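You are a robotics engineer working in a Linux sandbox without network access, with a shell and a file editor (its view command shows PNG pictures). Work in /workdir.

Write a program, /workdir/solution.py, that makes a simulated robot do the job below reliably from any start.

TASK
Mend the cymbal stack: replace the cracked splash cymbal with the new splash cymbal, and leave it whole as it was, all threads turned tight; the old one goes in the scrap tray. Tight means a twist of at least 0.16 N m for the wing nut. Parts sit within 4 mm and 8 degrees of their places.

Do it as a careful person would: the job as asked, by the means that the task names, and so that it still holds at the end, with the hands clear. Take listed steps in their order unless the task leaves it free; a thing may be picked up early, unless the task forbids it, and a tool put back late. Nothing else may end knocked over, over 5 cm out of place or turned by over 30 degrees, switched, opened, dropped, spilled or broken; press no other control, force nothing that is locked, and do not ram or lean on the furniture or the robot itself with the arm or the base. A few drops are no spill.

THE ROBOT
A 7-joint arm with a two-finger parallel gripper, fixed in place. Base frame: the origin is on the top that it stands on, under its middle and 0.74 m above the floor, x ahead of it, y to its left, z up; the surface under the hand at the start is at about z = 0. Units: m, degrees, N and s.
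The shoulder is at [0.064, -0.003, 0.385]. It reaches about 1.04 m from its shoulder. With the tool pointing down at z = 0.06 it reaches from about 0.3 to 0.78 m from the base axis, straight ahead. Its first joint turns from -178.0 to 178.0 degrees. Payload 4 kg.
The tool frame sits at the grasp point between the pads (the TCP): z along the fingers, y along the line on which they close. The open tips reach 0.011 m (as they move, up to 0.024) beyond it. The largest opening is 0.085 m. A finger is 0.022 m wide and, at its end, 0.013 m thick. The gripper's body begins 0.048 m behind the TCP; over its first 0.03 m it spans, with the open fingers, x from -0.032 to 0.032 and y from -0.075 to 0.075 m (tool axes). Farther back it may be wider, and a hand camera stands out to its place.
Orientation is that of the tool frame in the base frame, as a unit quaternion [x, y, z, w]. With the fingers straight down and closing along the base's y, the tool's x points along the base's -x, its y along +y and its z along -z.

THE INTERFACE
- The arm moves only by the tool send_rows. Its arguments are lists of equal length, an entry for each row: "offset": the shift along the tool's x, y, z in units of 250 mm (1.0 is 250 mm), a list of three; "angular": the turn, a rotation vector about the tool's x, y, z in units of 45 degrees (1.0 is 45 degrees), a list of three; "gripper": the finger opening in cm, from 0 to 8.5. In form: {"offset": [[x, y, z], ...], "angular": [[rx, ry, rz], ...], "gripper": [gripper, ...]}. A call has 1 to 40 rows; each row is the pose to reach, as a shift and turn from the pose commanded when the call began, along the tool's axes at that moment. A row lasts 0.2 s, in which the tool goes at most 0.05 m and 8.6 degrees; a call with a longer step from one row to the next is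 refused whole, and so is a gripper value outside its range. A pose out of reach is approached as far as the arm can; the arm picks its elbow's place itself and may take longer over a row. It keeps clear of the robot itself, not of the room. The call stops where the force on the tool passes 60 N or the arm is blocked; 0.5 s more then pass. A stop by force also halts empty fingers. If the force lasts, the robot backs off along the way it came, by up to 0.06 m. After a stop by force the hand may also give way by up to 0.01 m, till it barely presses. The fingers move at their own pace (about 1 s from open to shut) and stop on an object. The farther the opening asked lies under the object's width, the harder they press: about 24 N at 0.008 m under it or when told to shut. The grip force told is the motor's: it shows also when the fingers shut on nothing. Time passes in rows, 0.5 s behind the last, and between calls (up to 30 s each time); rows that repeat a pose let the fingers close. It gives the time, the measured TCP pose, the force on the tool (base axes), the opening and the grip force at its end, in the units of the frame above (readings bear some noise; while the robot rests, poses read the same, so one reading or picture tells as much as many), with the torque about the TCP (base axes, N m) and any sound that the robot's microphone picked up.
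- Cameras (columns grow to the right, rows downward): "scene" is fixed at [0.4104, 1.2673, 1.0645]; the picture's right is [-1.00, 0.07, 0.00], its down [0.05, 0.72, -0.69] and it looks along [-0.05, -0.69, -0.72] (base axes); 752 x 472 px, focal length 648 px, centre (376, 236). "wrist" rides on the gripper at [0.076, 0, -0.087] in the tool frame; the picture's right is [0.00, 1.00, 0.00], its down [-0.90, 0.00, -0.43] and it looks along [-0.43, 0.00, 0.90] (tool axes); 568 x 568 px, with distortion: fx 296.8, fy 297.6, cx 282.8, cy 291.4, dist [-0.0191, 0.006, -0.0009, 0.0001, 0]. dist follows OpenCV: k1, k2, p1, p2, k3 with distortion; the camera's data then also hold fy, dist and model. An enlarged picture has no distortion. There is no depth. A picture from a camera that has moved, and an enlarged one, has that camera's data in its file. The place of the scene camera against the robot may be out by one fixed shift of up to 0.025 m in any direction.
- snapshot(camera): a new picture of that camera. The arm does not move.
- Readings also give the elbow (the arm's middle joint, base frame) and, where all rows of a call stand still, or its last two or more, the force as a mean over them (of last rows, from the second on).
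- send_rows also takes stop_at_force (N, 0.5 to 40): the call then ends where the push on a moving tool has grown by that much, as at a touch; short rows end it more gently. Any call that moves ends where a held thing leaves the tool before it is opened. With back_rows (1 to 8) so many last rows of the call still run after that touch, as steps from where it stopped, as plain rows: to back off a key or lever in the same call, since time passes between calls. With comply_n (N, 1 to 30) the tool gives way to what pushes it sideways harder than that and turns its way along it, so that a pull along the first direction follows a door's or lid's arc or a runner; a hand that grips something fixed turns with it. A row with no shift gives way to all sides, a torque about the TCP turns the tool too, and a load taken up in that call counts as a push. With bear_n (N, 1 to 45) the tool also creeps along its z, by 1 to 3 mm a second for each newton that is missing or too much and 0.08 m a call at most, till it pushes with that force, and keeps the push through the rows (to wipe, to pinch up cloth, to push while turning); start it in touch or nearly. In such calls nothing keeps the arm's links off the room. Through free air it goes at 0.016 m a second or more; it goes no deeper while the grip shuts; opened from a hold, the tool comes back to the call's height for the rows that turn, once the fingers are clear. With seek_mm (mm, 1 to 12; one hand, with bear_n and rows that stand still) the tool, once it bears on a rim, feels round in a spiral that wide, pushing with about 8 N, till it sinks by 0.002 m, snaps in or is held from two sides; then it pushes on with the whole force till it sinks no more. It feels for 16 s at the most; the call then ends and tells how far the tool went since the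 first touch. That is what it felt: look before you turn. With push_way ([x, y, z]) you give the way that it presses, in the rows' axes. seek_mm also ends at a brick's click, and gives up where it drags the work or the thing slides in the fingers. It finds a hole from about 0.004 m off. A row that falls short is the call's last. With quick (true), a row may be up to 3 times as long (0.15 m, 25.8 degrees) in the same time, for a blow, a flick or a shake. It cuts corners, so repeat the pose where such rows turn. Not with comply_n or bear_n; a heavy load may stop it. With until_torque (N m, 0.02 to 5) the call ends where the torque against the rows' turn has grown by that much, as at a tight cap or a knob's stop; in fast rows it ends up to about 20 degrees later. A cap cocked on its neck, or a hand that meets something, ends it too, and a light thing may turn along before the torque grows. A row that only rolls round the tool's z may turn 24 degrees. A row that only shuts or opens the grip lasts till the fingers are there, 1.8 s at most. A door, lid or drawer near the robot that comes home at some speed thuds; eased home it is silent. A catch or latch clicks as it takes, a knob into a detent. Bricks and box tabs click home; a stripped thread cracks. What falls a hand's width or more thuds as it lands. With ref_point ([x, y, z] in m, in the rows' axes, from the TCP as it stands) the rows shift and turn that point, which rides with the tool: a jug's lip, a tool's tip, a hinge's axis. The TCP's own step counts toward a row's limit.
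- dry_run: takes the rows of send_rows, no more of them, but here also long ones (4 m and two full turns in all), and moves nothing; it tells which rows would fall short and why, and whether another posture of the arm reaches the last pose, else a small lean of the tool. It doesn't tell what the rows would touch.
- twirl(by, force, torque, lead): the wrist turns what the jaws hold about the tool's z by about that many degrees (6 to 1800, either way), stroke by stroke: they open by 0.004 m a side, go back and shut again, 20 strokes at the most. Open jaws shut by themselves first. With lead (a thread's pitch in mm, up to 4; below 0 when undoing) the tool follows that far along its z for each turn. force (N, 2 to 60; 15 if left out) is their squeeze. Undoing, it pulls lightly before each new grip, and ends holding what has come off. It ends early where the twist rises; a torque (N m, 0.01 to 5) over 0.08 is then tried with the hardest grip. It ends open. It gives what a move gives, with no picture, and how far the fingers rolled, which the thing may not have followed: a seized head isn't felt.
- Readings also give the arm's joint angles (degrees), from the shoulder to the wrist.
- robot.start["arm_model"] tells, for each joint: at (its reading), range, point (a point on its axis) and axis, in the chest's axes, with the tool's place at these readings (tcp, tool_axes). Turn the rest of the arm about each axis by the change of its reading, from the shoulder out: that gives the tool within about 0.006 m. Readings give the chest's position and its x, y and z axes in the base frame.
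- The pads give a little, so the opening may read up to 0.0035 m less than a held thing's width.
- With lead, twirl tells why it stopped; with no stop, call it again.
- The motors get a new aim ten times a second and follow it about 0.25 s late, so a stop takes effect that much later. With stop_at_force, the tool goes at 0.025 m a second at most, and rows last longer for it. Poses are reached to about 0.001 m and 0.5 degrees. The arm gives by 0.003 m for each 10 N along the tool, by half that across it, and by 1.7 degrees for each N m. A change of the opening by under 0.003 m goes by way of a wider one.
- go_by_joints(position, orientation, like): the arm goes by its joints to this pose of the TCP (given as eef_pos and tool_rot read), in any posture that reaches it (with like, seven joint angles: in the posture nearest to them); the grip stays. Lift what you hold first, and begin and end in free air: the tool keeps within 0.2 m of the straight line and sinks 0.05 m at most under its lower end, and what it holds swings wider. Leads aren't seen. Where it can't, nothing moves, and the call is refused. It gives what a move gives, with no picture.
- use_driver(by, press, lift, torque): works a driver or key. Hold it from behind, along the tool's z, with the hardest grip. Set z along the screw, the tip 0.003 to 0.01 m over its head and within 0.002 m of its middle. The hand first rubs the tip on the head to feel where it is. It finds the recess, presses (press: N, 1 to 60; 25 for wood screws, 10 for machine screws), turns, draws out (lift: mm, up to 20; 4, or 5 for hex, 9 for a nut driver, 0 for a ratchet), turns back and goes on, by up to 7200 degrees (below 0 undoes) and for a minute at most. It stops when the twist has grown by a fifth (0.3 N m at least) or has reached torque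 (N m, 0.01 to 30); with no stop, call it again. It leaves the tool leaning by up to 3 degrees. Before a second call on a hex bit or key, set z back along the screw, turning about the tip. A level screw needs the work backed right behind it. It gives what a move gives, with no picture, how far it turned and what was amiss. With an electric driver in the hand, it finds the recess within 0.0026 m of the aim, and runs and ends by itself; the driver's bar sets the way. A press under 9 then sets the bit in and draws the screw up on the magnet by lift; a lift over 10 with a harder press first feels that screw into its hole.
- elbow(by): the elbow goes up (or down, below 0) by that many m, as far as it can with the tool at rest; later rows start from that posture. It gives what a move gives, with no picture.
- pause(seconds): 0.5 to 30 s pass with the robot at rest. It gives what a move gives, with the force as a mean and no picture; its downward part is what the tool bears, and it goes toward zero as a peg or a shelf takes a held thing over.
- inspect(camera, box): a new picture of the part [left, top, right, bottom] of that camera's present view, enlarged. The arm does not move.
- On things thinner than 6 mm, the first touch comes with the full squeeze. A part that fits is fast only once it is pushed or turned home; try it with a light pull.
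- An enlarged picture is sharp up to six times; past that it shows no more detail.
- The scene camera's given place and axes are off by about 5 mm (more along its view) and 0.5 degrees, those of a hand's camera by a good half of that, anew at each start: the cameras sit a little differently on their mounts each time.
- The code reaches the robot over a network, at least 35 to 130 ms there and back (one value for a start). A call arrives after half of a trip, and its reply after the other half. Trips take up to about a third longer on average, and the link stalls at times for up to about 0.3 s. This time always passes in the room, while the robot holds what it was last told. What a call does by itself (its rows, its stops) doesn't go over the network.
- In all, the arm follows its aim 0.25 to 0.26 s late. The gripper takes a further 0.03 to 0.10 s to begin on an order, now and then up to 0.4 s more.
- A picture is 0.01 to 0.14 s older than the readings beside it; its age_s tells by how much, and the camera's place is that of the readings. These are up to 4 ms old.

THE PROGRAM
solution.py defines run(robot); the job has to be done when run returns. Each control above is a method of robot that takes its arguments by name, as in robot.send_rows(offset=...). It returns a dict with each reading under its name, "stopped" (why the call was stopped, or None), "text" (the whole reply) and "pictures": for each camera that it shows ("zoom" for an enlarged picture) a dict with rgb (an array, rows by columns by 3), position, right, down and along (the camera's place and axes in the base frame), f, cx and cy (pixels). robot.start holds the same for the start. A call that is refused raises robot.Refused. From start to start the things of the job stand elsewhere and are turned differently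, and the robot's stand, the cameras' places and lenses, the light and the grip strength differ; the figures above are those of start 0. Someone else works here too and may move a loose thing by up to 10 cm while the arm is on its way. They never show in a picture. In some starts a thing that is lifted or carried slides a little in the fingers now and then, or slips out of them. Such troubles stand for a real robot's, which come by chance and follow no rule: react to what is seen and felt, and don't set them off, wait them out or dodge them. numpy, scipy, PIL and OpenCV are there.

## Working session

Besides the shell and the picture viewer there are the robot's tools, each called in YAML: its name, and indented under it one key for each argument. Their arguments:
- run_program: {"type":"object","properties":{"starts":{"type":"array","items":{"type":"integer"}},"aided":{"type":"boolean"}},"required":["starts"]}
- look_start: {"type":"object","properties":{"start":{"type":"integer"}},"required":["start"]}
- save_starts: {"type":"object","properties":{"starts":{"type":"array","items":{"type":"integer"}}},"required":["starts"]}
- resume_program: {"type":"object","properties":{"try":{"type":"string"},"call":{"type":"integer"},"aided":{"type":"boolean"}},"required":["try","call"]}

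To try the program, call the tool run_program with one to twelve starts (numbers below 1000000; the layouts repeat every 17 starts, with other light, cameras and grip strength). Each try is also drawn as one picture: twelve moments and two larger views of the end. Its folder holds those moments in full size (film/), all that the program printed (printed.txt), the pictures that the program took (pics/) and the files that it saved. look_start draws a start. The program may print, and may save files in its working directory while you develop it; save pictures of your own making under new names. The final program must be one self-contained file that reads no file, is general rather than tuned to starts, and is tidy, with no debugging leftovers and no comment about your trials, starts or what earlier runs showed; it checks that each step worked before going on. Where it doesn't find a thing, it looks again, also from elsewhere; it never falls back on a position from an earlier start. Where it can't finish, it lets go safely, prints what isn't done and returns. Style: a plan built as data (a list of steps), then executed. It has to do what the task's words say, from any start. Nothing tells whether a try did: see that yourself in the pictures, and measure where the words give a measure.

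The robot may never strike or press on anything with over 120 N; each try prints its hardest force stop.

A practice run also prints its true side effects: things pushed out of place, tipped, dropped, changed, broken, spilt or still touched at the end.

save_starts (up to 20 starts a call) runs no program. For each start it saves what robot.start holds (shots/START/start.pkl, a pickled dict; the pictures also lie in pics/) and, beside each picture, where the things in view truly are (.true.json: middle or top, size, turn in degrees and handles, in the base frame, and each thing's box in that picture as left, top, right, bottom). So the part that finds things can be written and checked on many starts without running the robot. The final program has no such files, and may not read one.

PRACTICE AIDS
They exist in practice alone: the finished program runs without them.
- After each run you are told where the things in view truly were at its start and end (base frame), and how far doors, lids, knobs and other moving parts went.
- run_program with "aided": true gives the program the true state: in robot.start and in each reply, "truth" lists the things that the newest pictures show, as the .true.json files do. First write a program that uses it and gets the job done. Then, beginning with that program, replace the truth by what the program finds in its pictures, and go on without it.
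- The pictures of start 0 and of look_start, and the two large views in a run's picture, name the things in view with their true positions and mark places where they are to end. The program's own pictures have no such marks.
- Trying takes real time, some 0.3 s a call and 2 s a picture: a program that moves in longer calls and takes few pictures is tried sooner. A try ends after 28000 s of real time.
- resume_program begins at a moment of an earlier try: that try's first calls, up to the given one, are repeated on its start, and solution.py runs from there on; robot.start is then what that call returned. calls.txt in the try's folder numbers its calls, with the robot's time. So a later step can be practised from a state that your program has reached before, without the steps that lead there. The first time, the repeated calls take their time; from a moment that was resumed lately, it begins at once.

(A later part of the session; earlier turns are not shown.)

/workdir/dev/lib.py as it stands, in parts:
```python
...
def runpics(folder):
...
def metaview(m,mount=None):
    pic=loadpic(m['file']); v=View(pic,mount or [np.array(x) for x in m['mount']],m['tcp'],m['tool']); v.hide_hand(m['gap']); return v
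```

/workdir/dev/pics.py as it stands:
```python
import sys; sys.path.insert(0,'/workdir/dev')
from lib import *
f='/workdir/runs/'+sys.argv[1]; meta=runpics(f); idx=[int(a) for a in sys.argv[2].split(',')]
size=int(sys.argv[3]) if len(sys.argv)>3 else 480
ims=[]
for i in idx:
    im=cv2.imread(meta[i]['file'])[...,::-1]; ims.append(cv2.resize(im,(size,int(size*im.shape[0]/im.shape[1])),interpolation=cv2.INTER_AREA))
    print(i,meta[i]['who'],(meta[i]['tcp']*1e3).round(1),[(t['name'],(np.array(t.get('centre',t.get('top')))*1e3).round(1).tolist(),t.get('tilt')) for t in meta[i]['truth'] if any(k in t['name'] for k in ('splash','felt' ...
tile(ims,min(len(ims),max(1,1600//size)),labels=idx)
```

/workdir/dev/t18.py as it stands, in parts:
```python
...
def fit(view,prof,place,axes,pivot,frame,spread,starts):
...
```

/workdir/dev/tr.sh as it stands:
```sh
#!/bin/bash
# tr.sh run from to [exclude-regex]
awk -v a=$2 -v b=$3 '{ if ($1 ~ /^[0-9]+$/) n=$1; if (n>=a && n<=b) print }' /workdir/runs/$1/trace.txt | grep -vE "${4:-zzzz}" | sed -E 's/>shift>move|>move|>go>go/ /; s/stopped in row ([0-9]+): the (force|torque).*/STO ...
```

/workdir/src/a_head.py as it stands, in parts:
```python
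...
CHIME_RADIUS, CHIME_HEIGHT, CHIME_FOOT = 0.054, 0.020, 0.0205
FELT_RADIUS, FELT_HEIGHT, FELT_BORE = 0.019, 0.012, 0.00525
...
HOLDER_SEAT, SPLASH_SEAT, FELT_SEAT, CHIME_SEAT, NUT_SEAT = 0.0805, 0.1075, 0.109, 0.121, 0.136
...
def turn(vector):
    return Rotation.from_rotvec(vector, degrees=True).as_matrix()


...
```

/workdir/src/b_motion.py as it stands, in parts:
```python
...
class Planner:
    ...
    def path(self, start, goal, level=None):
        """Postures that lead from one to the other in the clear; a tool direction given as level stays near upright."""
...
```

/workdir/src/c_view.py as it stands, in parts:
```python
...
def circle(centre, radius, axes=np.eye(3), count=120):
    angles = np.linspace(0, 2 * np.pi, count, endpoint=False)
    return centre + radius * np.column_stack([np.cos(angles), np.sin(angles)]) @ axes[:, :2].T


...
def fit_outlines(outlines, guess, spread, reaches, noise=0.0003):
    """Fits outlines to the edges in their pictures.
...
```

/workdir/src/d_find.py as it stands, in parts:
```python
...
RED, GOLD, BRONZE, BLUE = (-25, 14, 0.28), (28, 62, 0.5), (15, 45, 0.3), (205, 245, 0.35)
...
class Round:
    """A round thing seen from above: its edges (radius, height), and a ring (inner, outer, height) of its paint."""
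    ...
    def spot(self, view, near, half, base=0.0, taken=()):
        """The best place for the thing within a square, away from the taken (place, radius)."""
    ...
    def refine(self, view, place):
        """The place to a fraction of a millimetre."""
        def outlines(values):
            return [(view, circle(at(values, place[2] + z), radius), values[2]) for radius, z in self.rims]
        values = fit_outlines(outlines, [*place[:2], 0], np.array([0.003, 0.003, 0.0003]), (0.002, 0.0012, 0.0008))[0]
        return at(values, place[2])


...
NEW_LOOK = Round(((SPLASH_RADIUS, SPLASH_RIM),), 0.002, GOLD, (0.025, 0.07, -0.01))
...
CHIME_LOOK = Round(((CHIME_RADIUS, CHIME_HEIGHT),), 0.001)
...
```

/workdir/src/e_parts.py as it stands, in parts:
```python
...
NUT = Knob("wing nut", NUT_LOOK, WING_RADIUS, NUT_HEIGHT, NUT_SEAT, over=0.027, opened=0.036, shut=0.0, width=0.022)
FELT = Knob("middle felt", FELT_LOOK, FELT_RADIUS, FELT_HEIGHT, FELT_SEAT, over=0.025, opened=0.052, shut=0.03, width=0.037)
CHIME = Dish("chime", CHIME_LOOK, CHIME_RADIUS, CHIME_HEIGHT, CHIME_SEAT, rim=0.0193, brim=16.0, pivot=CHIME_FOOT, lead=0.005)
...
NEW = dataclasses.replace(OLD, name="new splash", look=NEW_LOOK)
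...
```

View /workdir/v/m.png

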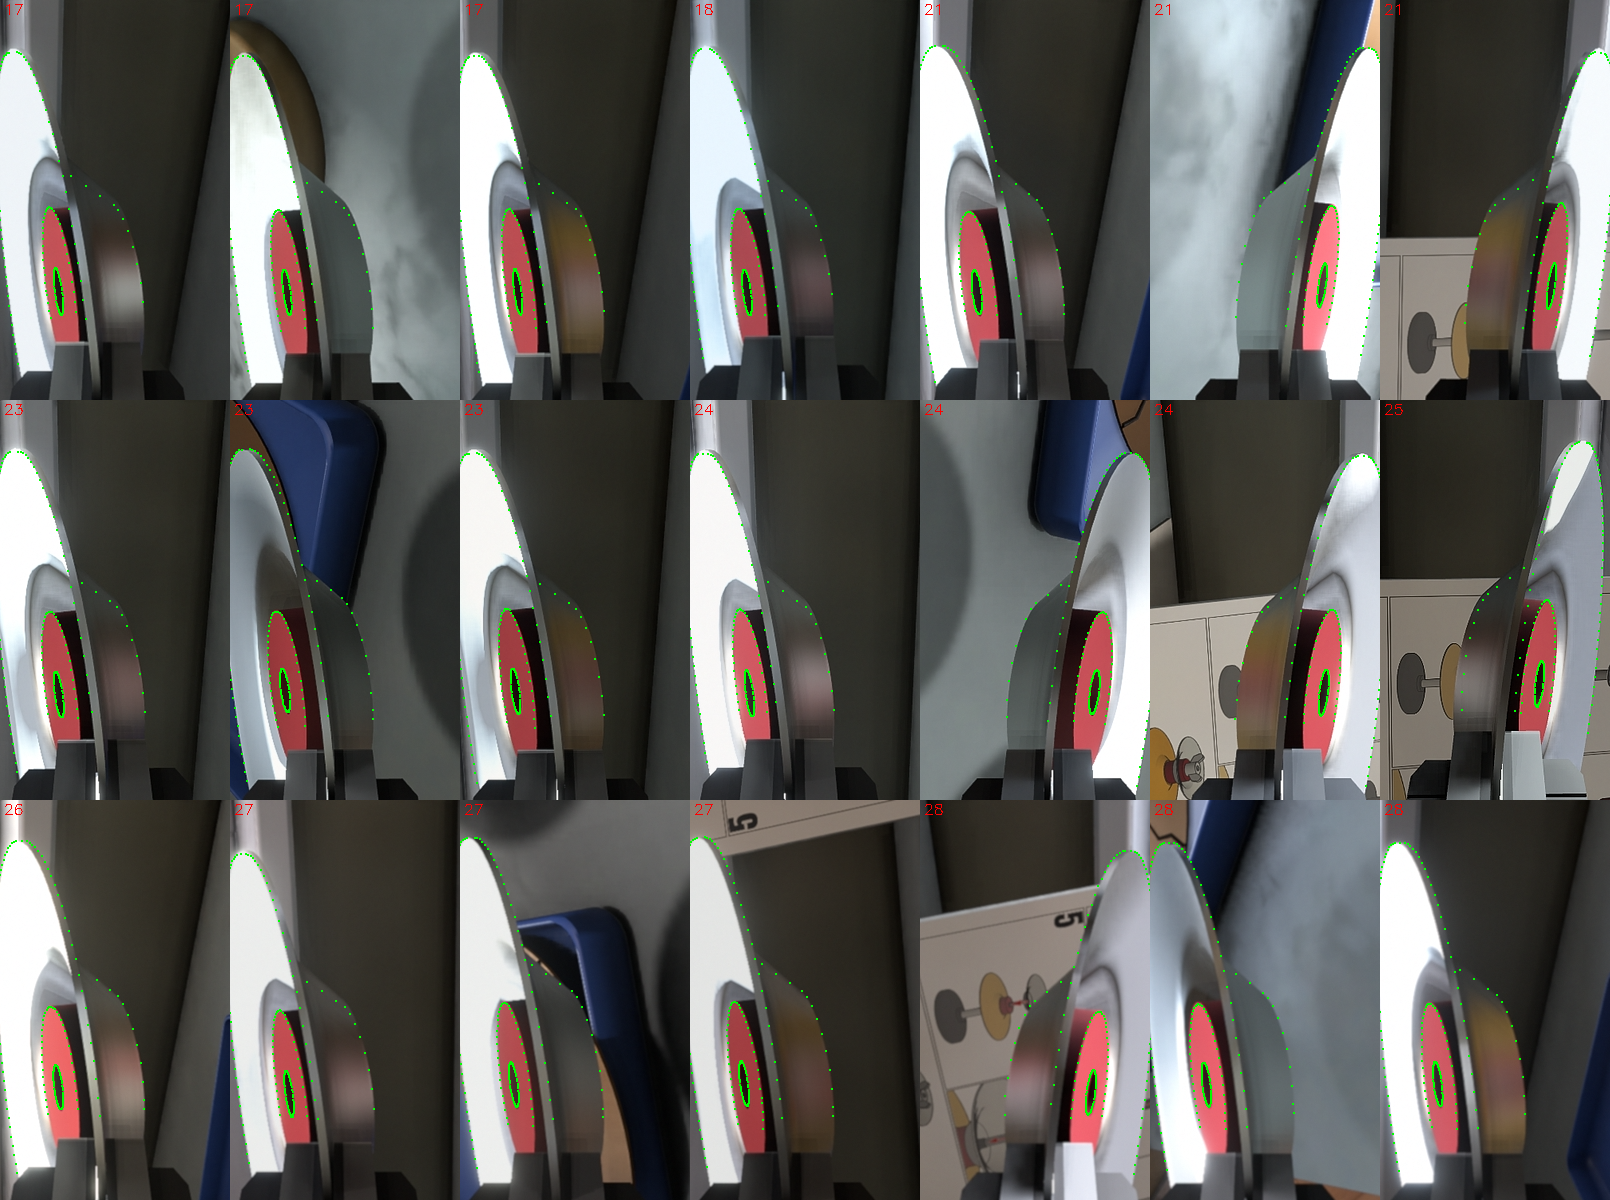

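```bash
cd /workdir && cat > dev/t19.py <<'E'
import sys,copy; sys.path.insert(0,'/workdir/dev')
from lib import *
R={}
for f in sorted(glob.glob('/workdir/runs/021_*')):
    if f.endswith('25'): continue
    for m in [m for m in runpics(f) if m['hold'] and m['hold'][0]=='chime' and m['cam']=='zoom'][:3]:
        v=metaview(m); T=m['tool']; A=T@np.array(m['hold'][2]); b=m['tcp']+T@np.array(m['hold'][1])
        tf=min(m['T']['cymbal felt'],key=lambda t:np.linalg.norm(np.array(t['centre'])-b)); top=np.array(tf['centre'])+0.006*A[:,2]
        S=np.array([1,m['hold'][3],1])*1e3; line=f[-2:]+f" true {(top-b-0.0135*A[:,2])@T*S}"
        for mode in ('felt','both'):
            def outl(w):
                A2=turn(T@np.array([w[3],0,w[4]]))@A; p=b+T@w[:3]
                o=[(v,circle(p+0.0135*A2[:,2],FELT_RADIUS,A2),w[5]),(v,circle(p+0.0135*A2[:,2],FELT_BORE,A2,60),-w[5])]
                if mode=='both': o.append((v,circle(p+T@np.array([w[6],0,w[7]])+0.02*A2[:,2],CHIME_RADIUS,A2,240),w[8]))
                return o
            w,sd,sh=fit_outlines(outl,np.r_[np.zeros(7),-0.00125*(m['who'].count('stack') or abs(T[2,2])>0.5),0],np.array([0.005,0.001,0.02,1,1,0.0002,0.0004,0.0004,0.0002]),(0.004,0.002,0.001,0.0006,0.0004),0.0001)
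            A2=turn(T@np.array([w[3],0,w[4]]))@A
            e=(b+T@w[:3]+0.0135*A2[:,2]-top)@T*S; R.setdefault(mode,[]).append(e)
            line+=f" | {mode} {e} sw {w[5]*1e3:.2f} {np.array(sh)}"
        print(line)
for k,e in R.items(): print(k,np.mean(e,0),np.std(e,0))
E
python3 dev/t19.py
```

```text
17 true [0.15 0.49 0.08] | felt [-0.64 -0.29  1.12] sw 0.03 [1.   0.98] | both [-0.4  -0.31  0.72] sw 0.03 [1.   0.98 0.7 ]
17 true [-0.26  1.3   2.64] | felt [-1.12 -0.56  0.63] sw 0.03 [0.96 1.  ] | both [-0.35 -0.69 -0.99] sw 0.04 [0.67 0.98 0.49]
17 true [-0.63  0.72  2.35] | felt [-0.68 -0.19  1.19] sw 0.03 [1. 1.] | both [-0.21 -0.24  0.35] sw 0.03 [0.68 0.98 0.51]
18 true [-0.29 -0.04  0.47] | felt [-0.34  0.22  0.65] sw 0.04 [0.97 1.  ] | both [-0.03  0.2   0.09] sw 0.04 [0.97 1.   0.43]
21 true [-0.51 -0.14  0.29] | felt [-0.06  0.59  0.18] sw 0.02 [1. 1.] | both [ 0.4   0.56 -0.64] sw 0.03 [0.97 1.   0.58]
21 true [0.88 0.83 2.71] | felt [-0.4  -0.37 -0.18] sw 0.02 [0.98 1.  ] | both [-1.22 -0.25  1.35] sw 0.01 [0.66 1.   0.49]
21 true [ 0.23 -0.24  2.09] | felt [0.09 0.53 0.67] sw 0.02 [1. 1.] | both [-0.71  0.64  2.14] sw 0.00 [0.73 1.   0.43]
23 true [-0.56 -0.38  1.48] | felt [-1.12  0.72  0.28] sw 0.01 [0.99 1.  ] | both [ 0.1   0.6  -1.95] sw 0.02 [0.89 1.   0.49]
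23 true [-0.9   1.3   2.71] | felt [-0.24 -0.42 -0.07] sw 0.00 [0.99 1.  ] | both [ 0.25 -0.55 -1.24] sw 0.03 [0.39 0.83 0.48]
23 true [-0.51  0.75  1.98] | felt [-0.76  0.01  0.9 ] sw 0.02 [0.99 1.  ] | both [-0.18 -0.07 -0.17] sw 0.02 [0.54 1.   0.39]
24 true [-0.01 -0.28  0.02] | felt [-0.42  0.38  0.24] sw 0.00 [0.99 1.  ] | both [-0.22  0.36 -0.12] sw 0.00 [0.97 1.   0.49]
24 true [-0.52  1.2   2.27] | felt [-0.32 -0.17 -0.46] sw 0.01 [0.99 1.  ] | both [-1.44 -0.17  1.59] sw 0.06 [0.43 0.67 0.58]
24 true [-1.5   0.88  2.03] | felt [ 0.5  -0.03  0.11] sw 0.00 [1. 1.] | both [-0.06 -0.1   1.3 ] sw 0.12 [0.72 0.5  0.41]
26 true [0.29 0.1  0.75] | felt [-0.52  0.1   1.38] sw 0.04 [1. 1.] | both [0.02 0.06 0.4 ] sw 0.04 [0.93 1.   0.58]
27 true [-0.11  0.02 -0.95] | felt [-0.45  0.06  0.65] sw 0.04 [0.97 1.  ] | both [-0.32  0.05  0.46] sw 0.05 [0.99 1.   0.56]
27 true [ 2.48 -0.01 -1.74] | felt [ 0.22  0.75 -0.19] sw 0.02 [0.93 1.  ] | both [-0.14  0.8   0.77] sw -0.01 [0.51 0.88 0.39]
27 true [ 3.58  0.36 -2.42] | felt [-1.42  0.4   1.39] sw 0.04 [1. 1.] | both [-1.33  0.4   1.31] sw 0.04 [0.72 1.   0.44]
28 true [-0.32  0.65 -0.49] | felt [ 0.17 -0.58 -0.29] sw 0.06 [1.   0.97] | both [-0.99 -0.37  2.37] sw 0.08 [0.89 0.97 0.6 ]
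28 true [0.99 0.6  2.3 ] | felt [ 0.07  0.02 -1.23] sw 0.08 [0.89 1.  ] | both [-0.81  0.12  0.45] sw 0.05 [0.3  0.98 0.61]
28 true [1.23 0.83 2.32] | felt [-0.56 -0.47 -0.37] sw 0.06 [0.95 1.  ] | both [-0.84 -0.49  0.79] sw -0.06 [0.51 0.62 0.44]
30 true [0.12 0.14 0.27] | felt [-0.78  0.04  1.  ] sw 0.01 [1. 1.] | both [ 0.38 -0.08 -1.14] sw 0.02 [0.89 0.98 0.59]
31 true [0.18 0.59 0.33] | felt [-0.28 -0.47  1.04] sw -0.00 [1. 1.] | both [ 0.27 -0.51  0.16] sw 0.00 [0.75 1.   0.59]
31 true [0.76 0.37 1.94] | felt [-0.38  0.53  1.02] sw 0.00 [0.99 1.  ] | both [-1.5   0.62  3.12] sw 0.01 [0.44 0.92 0.52]
31 true [0.64 0.56 2.54] | felt [-0.31  0.12  0.45] sw 0.00 [1. 1.] | both [-1.35  0.27  2.54] sw -0.01 [0.58 1.   0.39]
felt [-0.41  0.04  0.42] [0.44 0.4  0.65]
both [-0.45  0.03  0.57] [0.59 0.42 1.24]
```

```bash
cd /workdir && W=260 dev/tr.sh 021_start27 236 254 | cut -c1-150; python3 - <<'E'
import sys; sys.path.insert(0,'/workdir/dev')
from lib import *
meta=runpics('/workdir/runs/021_start27')
for i,m in enumerate(meta):
    if 'cup chime' in m['T'] and 24<i<38: print(i,m['n'],m['who'],m['T']['cup chime'][0]['centre'],m['T']['cup chime'][0].get('turn'),m['T']['cup chime'][0].get('tilt'))
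print(meta[5]['truth'][0])
# any loose part that moved between pictures without being held
for f in sorted(glob.glob('/workdir/runs/021_*')):
    last={}
    for m in runpics(f):
        for n,ts in m['T'].items():
            if len(ts)==1 and n!='cymbal felt':
                c=np.array(ts[0].get('centre',ts[0].get('top')))
                if n in last and 0.003<np.linalg.norm(c-last[n])<0.13 and abs(c[2]-last[n][2])<0.003 and c[2]<0.05: print(f[-2:],m['n'],n,(c-last[n])*1e3)
                last[n]=c
E
```

```text
236 420 stack>wrapped>thread>settle [178.0,447.4,174.8] h-20 F[-0.1,-0.2,-2.3] T0.01 g1.9/36 
237 421 stack>wrapped>thread>settle [178.0,447.0,175.8] h-20 F[-0.6,0.4,-1.4] T0.02 g1.9/36 
238 422 stack>wrapped>thread>settle [177.5,446.5,176.7] h-20 F[0.0,0.6,-1.3] T-0.01 g1.9/35 
239 423 stack>wrapped>thread>settle [177.6,446.4,174.8] h-20 F[-0.4,-0.1,-1.3] T0.02 g1.9/36 
240 424 stack>wrapped>thread>settle [177.9,446.9,176.0] h-20 F[-0.7,-0.3,-0.3] T0.01 g1.9/36 
241 426 stack>wrapped>thread>sink [178.6,446.3,170.2] h-20 F[0.3,0.1,0.9] T0.02 g1.9/36 STOP10
242 427 stack>wrapped>thread>lift [178.6,446.0,175.5] h-20 F[-0.5,-1.0,-1.9] T-0.01 g1.9/36 
243 428 stack>wrapped>thread>settle [180.1,446.2,176.0] h-20 F[0.2,0.2,-0.4] T-0.01 g1.9/37 
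244 430 stack>wrapped>thread>sink [179.1,446.1,170.2] h-20 F[-0.6,-0.3,0.3] T0.01 g1.9/36 STOP8
245 430 stack>wrapped>thread>lift [179.1,446.2,175.5] h-20 F[0.0,0.1,-0.9] T-0.02 g1.9/37 
246 431 stack>wrapped>thread>settle [180.1,447.9,176.3] h-20 F[-0.6,0.6,-1.3] T0.0 g1.9/36 
247 432 stack>wrapped>thread>settle [180.1,447.8,176.2] h-20 F[0.5,-0.4,-1.9] T-0.02 g1.9/36 
248 433 stack>wrapped>thread>settle [181.2,447.8,174.8] h-21 F[-1.5,-0.4,-1.4] T-0.04 g1.9/36 
249 434 stack>wrapped>thread>settle [181.1,448.1,176.4] h-20 F[0.1,-0.2,-0.5] T0.0 g1.9/35 
250 436 stack>wrapped>thread>sink [181.7,448.8,169.9] h-20 F[-0.8,0.4,-0.5] T0.0 g1.9/36 STOP10
251 437 stack>wrapped>thread>lift [180.7,447.7,175.1] h-20 F[0.1,0.6,-0.4] T-0.03 g1.9/36 
252 438 stack>wrapped>thread>settle [180.4,449.8,176.5] h-20 F[-0.4,0.6,-1.2] T0.0 g1.9/36 
253 438 stack>wrapped>thread>settle [180.1,449.9,175.0] h-20 F[-0.7,-0.2,-1.0] T0.0 g1.9/36 
254 441 stack>wrapped>thread>sink [180.0,450.3,170.1] h-20 F[0.9,0.8,0.3] T-0.01 g1.9/36 STOP8
25 199 stack>wrapped>inhand>look [0.226, 0.32, 0.01] None 0
26 200 stack>wrapped>inhand>look [0.226, 0.32, 0.01] None 0
27 211 wrapped>take_dish>locate>look_down>look [0.226, 0.32, 0.01] None 0
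28 215 wrapped>take_dish>confirm>look [0.226, 0.32, 0.01] None 0
29 226 wrapped>inhand>look [0.226, 0.323, 0.092] None 24
30 227 wrapped>inhand>look [0.225, 0.323, 0.092] None 24
31 230 stack>wrapped>inhand>look [0.124, 0.472, 0.2] None 1
32 231 stack>wrapped>inhand>look [0.124, 0.472, 0.2] None 1
33 271 stack>wrapped>inhand>look [0.124, 0.472, 0.201] None 1
34 272 stack>wrapped>inhand>look [0.124, 0.472, 0.201] None 1
35 317 wrapped>take_knob>locate>look_down>look [0.119, 0.47, 0.131] None 0
36 321 wrapped>take_knob>confirm>look [0.119, 0.47, 0.131] None 0
37 328 wrapped>inhand>look [0.119, 0.47, 0.131] None 0
{'name': 'cymbal stand', 'centre': [0.12, 0.47, 0.075], 'size': [0.12, 0.12, 0.15], 'yaw': 90.0, 'tilt': 0, 'foot_top_z': [0.0, 0.15]}
18 150 scrap tray [ 8. 24.  0.]
26 156 scrap tray [-4.  1.  0.]
27 155 cup chime [4. 0. 0.]
27 155 scrap tray [42. 18.  0.]
27 226 cracked splash cymbal [-6. -2.  0.]
30 149 scrap tray [-14.   5.   0.]
```

```bash
cd /workdir && W=150 dev/tr.sh 021_start27 140 155;  W=150 dev/tr.sh 021_start27 208 227; python3 dev/pics.py 021_start27 27,28,29,35 400 >/dev/null
```

```text
140 280 wrapped>take_dish>lift [187.2,445.6,182.8] h158 F[-1.0,0.0,-1.0] T-0.01 g2.0/36 
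141 280 wrapped>inhand>look [187.2,445.6,182.8] h158 F[-1.0,0.0,-1.0] T-0.01 g2.0/36 PIC13
142 280 wrapped>inhand>look [187.2,445.6,182.8] h158 F[-1.0,0.0,-1.0] T-0.01 g2.0/36 PIC14
143 284 scrap [186.9,445.7,260.5] h156 F[-0.4,0.3,-1.3] T0.05 g2.0/37 q[30,72,-16,83,-54,96,60] dq0 
144 286 scrap [114.6,358.6,140.3] h21 F[0.5,0.1,-1.4] T-0.04 g2.0/36 q[52,74,-4,75,-30,98,71] dq4 
 go cost 8.8 of 224 cpu 1.9
145 289 scrap [85.2,313.4,81.9] h20 F[0.5,0.0,-0.8] T0.01 g2.0/36 
146 292 scrap [85.7,278.4,77.8] h20 F[-1.0,-0.1,-1.8] T-0.02 g2.0/36 
147 294 scrap [86.6,278.2,68.0] h21 F[-1.2,0.2,-0.7] T0.0 g2.0/36 STOP7
148 295 scrap>grip [86.5,278.2,67.9] h19 F[-0.1,0.0,-0.5] T0.0 g16.1/0 
149 297 scrap [93.9,280.6,60.3] h19 F[-0.3,1.2,2.1] T0.01 g15.5/0 STOP5
150 298 scrap [115.0,289.0,61.9] h19 F[-1.0,0.0,1.8] T0.0 g15.5/0 
151 300 scrap [143.0,299.2,62.3] h19 F[-1.1,-0.8,2.6] T-0.02 g15.4/0 
152 302 scrap [171.1,308.1,149.5] h19 F[0.1,0.5,0.5] T0.01 g15.8/0 
153 304 wrapped>take_dish>locate>look_down [212.7,479.2,175.0] h26 F[-0.7,0.2,0.6] T-0.01 g15.8/0 q[64,67,-1,48,-12,100,56] dq0 
154 306 wrapped>take_dish>locate>look_down [144.7,668.8,337.4] h30 F[-0.3,0.3,-1.1] T0.0 g15.8/0 q[83,60,3,21,-3,100,38] dq3 
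 go cost 0.2 of 12 cpu 0.0
155 306 wrapped>take_dish>locate>look_down>look [144.7,668.8,337.4] h30 F[-0.3,0.3,-1.1] T0.0 g15.8/0 PIC15
 spot r76 [123.9,702.9,80.5] 0.91 0.0
208 387 stack>grip [119.4,470.1,134.4] h30 F[0.1,0.2,-0.0] T0.01 g52.9/0 
209 388 stack [120.7,468.9,220.0] h30 F[-0.4,0.0,0.3] T-0.02 g52.9/0 
210 390 wrapped>take_dish>locate>look_down [219.7,282.7,257.9] h-0 F[0.5,0.7,-0.8] T0.02 g52.9/0 q[57,14,-3,121,1,44,28] dq3 
 go cost 0.1 of 12 cpu 0.0
211 390 wrapped>take_dish>locate>look_down>look [219.7,282.7,257.9] h-0 F[0.5,0.7,-0.8] T0.02 g52.9/0 PIC27
 spot r54 [227.1,319.8,0.0] 0.79 0.0
212 391 wrapped>take_dish [219.5,283.1,257.6] h-0 F[0.0,0.0,0.0] T-0.01 g21.4/0 
213 394 wrapped>take_dish [269.1,291.0,169.9] h-11 F[-0.2,0.0,0.9] T0.0 g21.4/0 q[39,41,-4,103,-14,58,48] dq3 
214 396 wrapped>take_dish [321.6,290.1,72.6] h-18 F[-0.7,0.2,-0.6] T0.05 g21.4/0 q[24,67,-1,85,-31,72,70] dq1 
 go cost 0.4 of 102 cpu 0.4
215 396 wrapped>take_dish>confirm>look [321.6,290.1,72.6] h-18 F[-0.7,0.2,-0.6] T0.05 g21.4/0 PIC28
 spot r54 [226.9,319.0,0.0] 0.87 0.0
216 397 wrapped>take_dish [320.6,291.5,44.5] h-17 F[-0.3,0.1,-1.4] T-0.01 g21.4/0 
217 398 wrapped>take_dish [312.9,293.5,33.2] h-17 F[0.4,0.0,-0.4] T-0.02 g21.4/0 
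218 399 wrapped>take_dish>settle [312.9,293.3,33.2] h-17 F[0.1,-0.9,-0.3] T-0.04 g21.4/0 
219 400 wrapped>take_dish>settle [311.4,293.3,32.2] h-17 F[-0.1,0.3,-0.8] T0.02 g21.4/0 
220 400 wrapped>take_dish>settle [311.8,293.8,32.2] h-17 F[-0.6,-0.2,-0.1] T-0.02 g21.4/0 
221 401 wrapped>take_dish>settle [312.2,294.2,33.5] h-17 F[0.4,0.1,-0.5] T0.0 g21.4/0 
222 402 wrapped>take_dish>settle [311.7,293.1,32.2] h-17 F[-0.9,0.3,-0.4] T-0.02 g21.4/0 
223 404 wrapped>take_dish [279.9,302.7,31.6] h-17 F[-0.5,0.4,-0.3] T-0.01 g21.4/0 
224 408 wrapped>take_dish [270.9,305.9,52.7] h-18 F[-0.1,0.2,0.2] T-0.01 g2.6/36 
225 410 wrapped>take_dish>lift [272.0,305.7,126.5] h-17 F[0.0,-0.2,-0.9] T0.01 g2.6/36 
226 410 wrapped>inhand>look [272.0,305.7,126.5] h-17 F[0.0,-0.2,-0.9] T0.01 g2.6/36 PIC29
227 410 wrapped>inhand>look [272.0,305.7,126.5] h-17 F[0.0,-0.2,-0.9] T0.01 g2.6/36 PIC30
```

View /workdir/v/m.png

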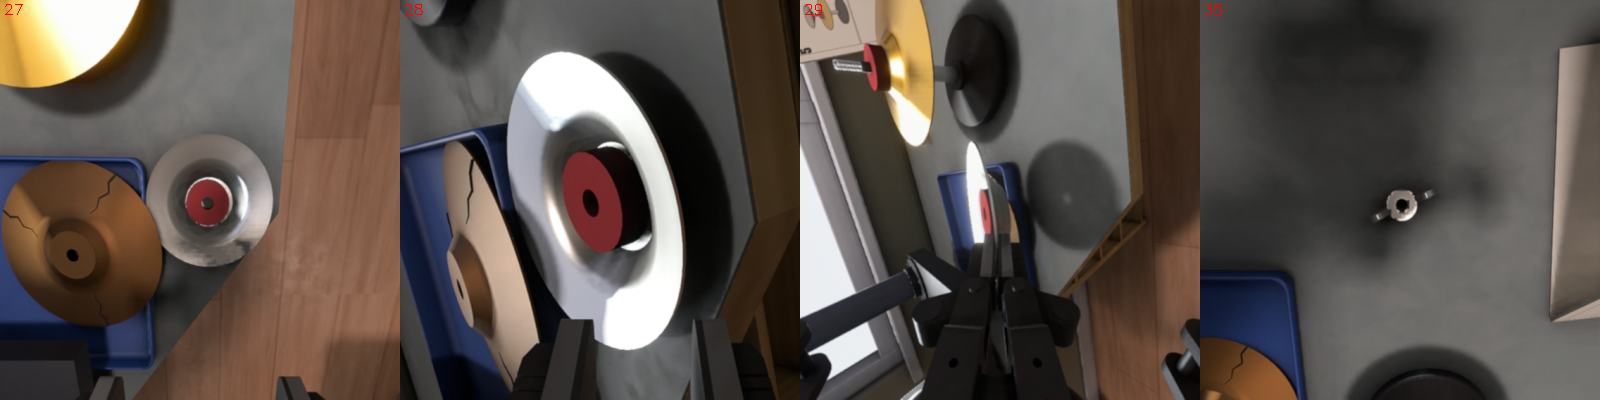

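```bash
cd /workdir && grep -B4 -A3 "out of reach'" runs/021_start23/trace.txt | sed -E 's/, /,/g' | cut -c1-330; python3 - <<'E'
import sys; sys.path.insert(0,'/workdir/dev')
from lib import *
d=pickle.load(open('/workdir/shots/0/start.pkl','rb')); print(d['arm_model']['range'])
LOW=Round(((FELT_RADIUS,FELT_HEIGHT),),0.001,RED,(0.009,0.017,FELT_HEIGHT))
for f in sorted(glob.glob('/workdir/runs/021_*')):
    line=f[-2:]
    seen=set()
    for m in runpics(f):
        if m['hold'] and m['cam']=='wrist' and m['who'].startswith(('stack','screw')) and m['hold'][0] not in seen:
            seen.add(m['hold'][0])
            look,base={NEW.name:(LOW,SPLASH_SEAT-FELT_HEIGHT),FELT.name:(NEW_LOOK,SPLASH_SEAT),CHIME.name:(LOW,FELT_SEAT),NUT.name:(CHIME_LOOK,CHIME_SEAT)}[m['hold'][0]]
            v=metaview(m); rod=np.array(m['rod']); s=look.spot(v,rod,0.11,base); t=np.array(m['T']['cymbal stand'][0]['centre']); r=look.refine(v,s.place)
            line+=f" | {m['hold'][0][:5]} {s.score:.2f} {(s.place-t)[:2]*1e3} {(r-t)[:2]*1e3}"
    print(line)
E
```

```text
340 629 tighten>grip_anew>shut_on>grip>move [387.6,-359.6,161.7] h-90 F[0.1,-0.4,-0.1] T0.01 g20.4/35 
341 634 tighten>wind [391.4,-359.8,162.3] h90 F[5.6,0.1,1.9] T-0.02 g20.4/34 
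342 636 tighten>grip_anew>move [391.3,-359.8,162.2] h90 F[0.1,-0.1,-0.1] T0.0 g61.4/0 
343 639 tighten>grip_anew [389.6,-357.2,162.5] h97 F[0.1,-0.2,0.0] T0.02 g61.4/0 out of reach,approached as far as the arm can: row 1 (row 1: joint 6,7 at its end (1 is at the shoulder); sh
   TROUBLE ('a pose was out of reach',)
344 640 tighten>wind [389.6,-357.2,162.5] h97 F[-0.1,0.5,-0.2] T0.02 g61.4/0 
345 640 tighten>grip_anew>move [389.6,-357.2,162.5] h97 F[0.3,0.1,-0.2] T0.03 g61.4/0 
346 642 tighten>grip_anew [389.6,-357.3,162.6] h97 F[-0.1,0.6,-0.6] T0.0 g61.4/0 out of reach,approached as far as the arm can: row 1 (row 1: joint 7 at its end (1 is at the shoulder); short
[[-175.0, 175.0], [-126.0, 126.0], [-175.0, 175.0], [2.0, 145.0], [-175.0, 175.0], [-117.0, 117.0], [-175.0, 175.0]]
17 | new s 0.67 [-1.33 -1.06] [-1.12 -0.43] | middl 0.70 [-0.33 -0.06] [-0.44 -0.41] | chime 0.73 [-0.33 -0.06] [-0.75  0.75] | wing  0.57 [ 0.67 -0.06] [ 0.65 -0.01]
18
19
21 | new s 0.59 [-2.32 -0.28] [-1.71 -0.34] | middl 0.77 [ 1.68 -0.28] [ 0.6  -0.08] | chime 0.68 [-0.32  0.72] [-0.21  0.96] | wing  0.60 [0.68 0.72] [0.52 0.16]
23 | new s 0.67 [-0.02  0.51] [-0.39  0.42] | middl 0.66 [-0.02 -0.49] [-0.26 -1.03] | chime 0.74 [-1.02  0.51] [-0.6   0.49] | wing  0.59 [-0.02 -0.49] [ 0.28 -0.34]
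24 | new s 0.64 [-0.45  1.69] [-0.48  1.34] | middl 0.73 [-0.45 -0.31] [0.09 0.08] | chime 0.66 [ 0.55 -1.31] [ 0.44 -1.06] | wing  0.65 [-1.45 -0.31] [-1.42 -0.42]
25 | new s 0.72 [ 4.18 -5.57] [ 4.83 -5.97]
26 | new s 0.64 [-1.48 -0.11] [-0.61 -0.16]
27 | new s 0.69 [ 1.06 -0.17] [1.46 0.14] | middl 0.72 [0.06 1.83] [0.53 0.77] | chime 0.77 [ 0.06 -0.17] [-0.34 -0.12] | wing  0.60 [ 0.06 -0.17] [-0.27  0.24]
28 | new s 0.65 [-1.    1.22] [-0.56  1.33] | middl 0.76 [2.   0.22] [ 0.78 -0.05] | chime 0.74 [0.   0.22] [0.78 0.77] | wing  0.58 [0.   1.22] [-0.58  0.17]
30
31 | new s 0.69 [-0.79  0.69] [-0.51  0.37] | middl 0.69 [ 0.21 -0.31] [-0.38  0.34] | chime 0.66 [ 0.21 -0.31] [ 0.4  -0.05] | wing  0.64 [ 1.21 -1.31] [ 1.17 -1.08]
```

```bash
cd /workdir && grep -rhoE "stopped in row [0-9]+: [^\"|]*" runs/0[01]*/printed.txt runs/0[01]*/*.txt 2>/dev/null | sed -E 's/[0-9]+(\.[0-9]+)?/N/g' | awk '{ if (length($0)>125) print }' | sort | uniq -c | sort -rn | head -8; tail -3 runs/021_start23/calls.txt; W=150 dev/tr.sh 021_start23 326 342
```

```text
      2 stopped in row N: the held thing left the tool; the commanded pose is now the measured one stopped in row N: the held thing left the tool; the commanded pose is now the measured one
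      2 stopped in row N: the force on the tool changed by as much as was asked; the commanded pose now lies on the row's line, as far along as the tool got stopped in row N: the force on the tool changed by as much as was asked; the commanded pose now lies on the row's line, as far along as the tool got
409 717.9 s inspect
410 718.8 s go_by_joints
411 718.9 s inspect
326 593 tighten>grip_anew>shut_on>grip [391.0,-359.7,161.8] h-90 F[0.0,-0.7,0.1] T0.01 g20.5/35 
327 598 tighten>wind [387.8,-360.0,161.1] h90 F[-5.5,1.0,0.7] T0.02 g20.5/35 
328 599 tighten>grip_anew [387.9,-360.0,161.0] h90 F[-0.1,0.3,-0.0] T-0.01 g62.2/0 
329 603 tighten>grip_anew [391.4,-359.3,162.3] h-90 F[-0.1,0.2,0.7] T0.01 g62.2/0 
330 604 tighten>grip_anew>shut_on>grip [391.2,-359.6,162.1] h-90 F[0.3,-0.6,-0.2] T0.04 g20.3/34 
331 609 tighten>wind [387.6,-359.9,161.3] h90 F[-7.2,0.5,2.2] T0.08 g20.3/34 
332 610 tighten>grip_anew [387.2,-359.6,161.4] h90 F[-0.2,-0.1,-0.2] T0.01 g62.4/0 
333 614 tighten>grip_anew [391.1,-359.8,162.5] h-90 F[0.0,-0.1,-0.1] T0.01 g62.4/0 
334 616 tighten>grip_anew>shut_on>grip [391.1,-359.6,162.0] h-90 F[0.1,-0.0,0.1] T-0.01 g20.4/35 
335 620 tighten>wind [388.0,-359.6,161.4] h90 F[-1.2,0.3,0.1] T0.09 g20.4/35 STOP18
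336 622 tighten>twist [388.0,-359.6,161.4] h90 F[-0.6,0.2,0.2] T0.0 g20.4/35 
337 623 tighten>twist [388.0,-359.6,161.4] h90 F[-0.5,0.0,-0.1] T0.0 g20.4/35 
338 624 tighten>grip_anew [388.1,-359.6,161.4] h90 F[0.1,-0.1,0.2] T0.0 g62.6/0 
339 628 tighten>grip_anew [387.0,-359.0,162.1] h-90 F[-0.2,-0.9,-0.2] T0.01 g62.6/0 
340 629 tighten>grip_anew>shut_on>grip [387.6,-359.6,161.7] h-90 F[0.1,-0.4,-0.1] T0.01 g20.4/35 
341 634 tighten>wind [391.4,-359.8,162.3] h90 F[5.6,0.1,1.9] T-0.02 g20.4/34 
342 636 tighten>grip_anew [391.3,-359.8,162.2] h90 F[0.1,-0.1,-0.1] T0.0 g61.4/0 
```

```bash
cd /workdir && for s in 17 21 23 24 25 26 27 28 31; do echo -n "$s unscrew: "; grep -E "unscrew>grip_anew " runs/021_start$s/trace.txt | sed -n 3,6p | awk '{printf "%s%s ", $4,$5}'; echo -n " vs ";  grep -E "unscrew>grip_anew>move" runs/021_start$s/trace.txt | sed -n 3,6p | awk '{printf "%s%s ", $4,$5}'; echo;  echo -n "$s tighten: "; grep -E "tighten>grip_anew " runs/021_start$s/trace.txt | sed -n 3,6p | awk '{printf "%s%s ", $4,$5}'; echo -n " vs ";  grep -E "tighten>grip_anew>move" runs/021_start$s/trace.txt | sed -n 3,6p | awk '{printf "%s%s ", $4,$5}'; echo; done | tr -d '['; W=150 dev/tr.sh 021_start23 276 303 "twist|look"
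```

```text
17 unscrew: 361.1,389.2, 361.0,389.2, 360.5,389.5, 360.3,389.2,  vs 361.1,389.5, 360.9,389.0, 360.6,388.5, 360.8,388.9, 
17 tighten: 361.8,388.8,  vs 360.9,388.9, 
21 unscrew: 360.1,389.4, 360.8,388.5, 360.5,389.4, 361.3,389.3,  vs 360.8,388.9, 360.6,388.5, 360.3,388.6, 360.8,388.6, 
21 tighten: 361.3,389.1, 362.1,388.8, 361.2,388.6, 360.8,388.4,  vs 360.9,388.3, 360.8,388.5, 361.3,388.7, 360.2,389.2, 
23 unscrew: 388.7,-360.6, 388.5,-360.0, 389.1,-359.9, 388.4,-360.2,  vs 387.5,-360.2, 387.7,-360.1, 389.9,-361.1, 387.5,-359.9, 
23 tighten: 392.0,-359.3, 391.2,-360.6, 392.0,-360.3, 391.1,-359.5,  vs 386.9,-359.8, 389.4,-359.8, 388.0,-360.3, 386.4,-359.8, 
24 unscrew: 354.1,-325.3, 353.7,-324.2, 353.8,-325.7, 353.9,-324.8,  vs 353.9,-325.0, 353.6,-324.9, 353.2,-325.6, 353.5,-325.4, 
24 tighten: 353.7,-325.3, 353.9,-325.6, 353.9,-324.9, 353.5,-325.2,  vs 353.9,-325.2, 353.8,-325.5, 354.2,-325.1, 353.5,-325.0, 
25 unscrew: 526.7,20.6, 527.5,20.1, 526.8,20.3, 527.1,20.4,  vs 531.6,20.4, 531.9,20.1, 531.8,20.5, 531.3,20.9, 
25 tighten:  vs 
26 unscrew: 361.4,389.9, 361.3,389.7, 360.5,390.0, 361.5,389.8,  vs 360.0,388.1, 360.1,387.8, 360.4,387.6, 360.5,388.4, 
26 tighten:  vs 
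27 unscrew: 120.0,470.4, 119.9,470.2, 120.3,470.6, 120.0,471.0,  vs 120.0,468.6, 119.5,470.4, 120.1,469.5, 119.5,469.1, 
27 tighten: 119.3,466.5, 120.7,467.7, 120.2,467.8, 119.4,466.8,  vs 121.6,471.2, 122.7,472.4, 123.6,470.1, 123.7,470.3, 
28 unscrew: 318.2,-361.1, 318.5,-360.5, 318.0,-360.7, 318.3,-361.2,  vs 318.1,-361.0, 317.3,-360.6, 317.9,-361.2, 317.8,-361.2, 
28 tighten: 317.5,-361.3, 317.8,-360.7, 318.0,-360.6, 317.5,-360.9,  vs 317.9,-360.4, 318.5,-360.4, 317.5,-360.6, 318.2,-361.0, 
31 unscrew: 325.3,353.9, 325.2,354.3, 325.2,354.3, 325.1,354.3,  vs 324.1,352.5, 325.4,354.1, 325.0,354.0, 324.4,353.4, 
31 tighten: 324.3,355.4, 324.5,355.7, 324.9,355.0, 325.0,355.1,  vs 324.8,352.6, 325.0,355.2, 324.9,351.6, 325.5,352.6, 
276 485 screw_on>wrapped>thread>settle [388.7,-361.0,181.1] h-90 F[-0.1,0.1,0.6] T-0.01 g22.2/35 
277 486 screw_on>wrapped>thread>settle [388.7,-361.0,180.9] h-90 F[0.3,-0.8,0.2] T0.0 g22.2/35 
278 487 screw_on>wrapped>thread>settle [388.7,-361.0,180.9] h-90 F[0.4,0.5,-0.5] T0.03 g22.2/35 
279 487 screw_on>wrapped>thread>settle [388.8,-359.9,181.7] h-90 F[-0.5,-0.4,-0.8] T-0.04 g22.2/34 
280 490 screw_on>wrapped>thread>sink [388.3,-359.3,172.6] h-90 F[0.0,-2.1,0.7] T0.01 g22.2/35 
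281 492 screw_on>sink [388.1,-360.3,170.2] h-90 F[0.2,-0.8,0.4] T-0.04 g22.2/35 STOP5
282 492 screw_on>settle [388.1,-360.3,170.2] h-90 F[-1.7,-1.5,-2.0] T0.03 g22.2/35 
283 493 screw_on>settle [388.1,-360.3,170.2] h-90 F[-0.7,-2.2,-2.0] T0.01 g22.2/35 
284 494 screw_on>settle [388.2,-360.3,170.2] h-90 F[-2.3,-1.5,-0.7] T0.03 g22.2/36 
285 495 screw_on>settle [388.2,-360.3,170.2] h-90 F[-4.7,-2.1,-1.8] T0.01 g22.2/35 
286 495 screw_on>settle [388.2,-360.3,170.2] h-90 F[-4.9,-1.4,-1.1] T0.04 g22.2/35 
287 501 screw_on>wind [389.6,-360.4,169.4] h90 F[-4.6,-1.0,2.1] T0.02 g22.2/35 
288 502 screw_on>nut_is_fast [389.6,-360.4,169.4] h90 F[-3.5,-1.3,2.5] T0.01 g22.2/35 
289 504 screw_on>nut_is_fast [389.7,-360.4,169.4] h90 F[-3.9,-0.5,1.2] T-0.03 g22.2/35 
290 505 screw_on>nut_is_fast [389.7,-360.4,169.4] h90 F[-1.9,-1.9,-4.3] T-0.03 g22.2/35 
291 506 screw_on>nut_is_fast [389.7,-360.4,169.4] h90 F[-2.3,-2.2,0.7] T-0.07 g22.2/35 
292 507 screw_on>grip_anew [390.7,-359.7,167.8] h90 F[-0.5,-0.4,0.0] T-0.01 g61.9/0 
293 510 screw_on>grip_anew [391.6,-359.2,168.0] h-90 F[0.2,1.3,0.4] T0.03 g61.9/0 
294 512 screw_on>grip_anew>shut_on>grip [391.2,-360.2,167.7] h-90 F[0.0,-1.4,0.1] T0.02 g22.0/35 
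295 515 tighten>wind [387.1,-360.1,167.1] h90 F[-7.8,0.8,2.0] T0.01 g22.0/35 
296 517 tighten>grip_anew [387.3,-360.0,167.1] h90 F[-0.1,-0.2,0.1] T0.0 g62.1/0 
297 520 tighten>grip_anew [392.6,-359.5,166.8] h-90 F[0.1,-0.1,-0.2] T-0.01 g62.1/0 
298 521 tighten>grip_anew>shut_on>grip [392.1,-360.2,166.9] h-90 F[0.0,-0.5,0.0] T0.01 g22.0/35 
299 524 tighten>wind [386.8,-360.3,166.5] h90 F[-7.9,1.7,-0.1] T-0.02 g22.0/35 
300 526 tighten>grip_anew [386.7,-360.3,166.3] h90 F[-0.2,0.1,0.0] T0.03 g61.9/0 
301 529 tighten>grip_anew [392.1,-359.4,167.4] h-90 F[0.1,0.5,0.1] T0.01 g61.9/0 
302 530 tighten>grip_anew>shut_on>grip [391.9,-360.0,166.7] h-90 F[0.2,-1.1,0.1] T0.05 g22.1/34 
303 533 tighten>wind [387.1,-359.9,166.2] h90 F[-9.1,-0.8,2.4] T0.03 g22.1/35 
```

```bash
cd /workdir && cat > dev/t20.py <<'E'
import sys; sys.path.insert(0,'/workdir/dev')
from t18 import *
data=[]
for f in sorted(glob.glob('/workdir/runs/021_*')):
    if f.endswith('25'): continue
    for m in [m for m in runpics(f) if m['hold'] and 'splash' in m['hold'][0] and m['cam']=='zoom'][:4]:
        T=m['tool']; A=T@np.array(m['hold'][2]); b=m['tcp']+T@np.array(m['hold'][1])
        t=m['T'][m['hold'][0]+' cymbal'][0]; data.append((m,metaview(m),T,A,b,np.array(t['centre'])+0.007*A[:,2]))
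print(len(data))
for th in (0.0015,0.002):
  for top,foot in ((0.0205,0.0305),(0.020,0.030),(0.0195,0.0295),(0.0205,0.0295),(0.0195,0.0305),(0.019,0.029)):
    E=[];SH=[]
    for m,v,T,A,b,tb in data:
        prof=[((0.076,-0.014-th),(0.076,-0.014)),((top,0.0015),(foot,-0.006))]
        p,A2,g,sd,sh,o=fit(v,prof,b,A,m['tcp'],T,np.array([0.006,0.0006,0.005,1.2,0.3,1.2]),[(0,0,0)])
        E.append((p-tb)@T*1e3); SH.append(sh)
    E=np.array(E); print(th,top,foot,'med',np.median(E,0),'sd',E.std(0),np.mean(SH,0))
E
python3 dev/t20.py
```

```text
28
0.0015 0.0205 0.0305 med [-0.22 -0.06  2.04] sd [0.53 0.36 2.05] [0.95 0.65]
0.0015 0.02 0.03 med [-0.2  -0.03  2.27] sd [0.58 0.36 1.93] [0.95 0.69]
0.0015 0.0195 0.0295 med [-0.2  -0.03  2.17] sd [0.58 0.38 2.16] [0.95 0.67]
0.0015 0.0205 0.0295 med [-0.2  -0.04  2.68] sd [0.56 0.36 1.88] [0.95 0.69]
0.0015 0.0195 0.0305 med [-0.2  -0.03  2.15] sd [0.54 0.37 2.02] [0.95 0.68]
0.0015 0.019 0.029 med [-0.2  -0.09  1.12] sd [0.59 0.4  1.96] [0.94 0.58]
0.002 0.0205 0.0305 med [-0.6  -0.28  1.22] sd [0.51 0.48 2.04] [0.94 0.46]
0.002 0.02 0.03 med [-0.61 -0.16  3.02] sd [0.51 0.43 2.01] [0.94 0.71]
0.002 0.0195 0.0295 med [-0.6  -0.13  3.37] sd [0.53 0.43 2.14] [0.94 0.7 ]
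0.002 0.0205 0.0295 med [-0.59 -0.2   2.68] sd [0.53 0.45 2.16] [0.93 0.58]
0.002 0.0195 0.0305 med [-0.62 -0.16  2.97] sd [0.52 0.43 2.04] [0.94 0.7 ]
0.002 0.019 0.029 med [-0.57 -0.21  2.67] sd [0.55 0.46 2.15] [0.94 0.65]
```

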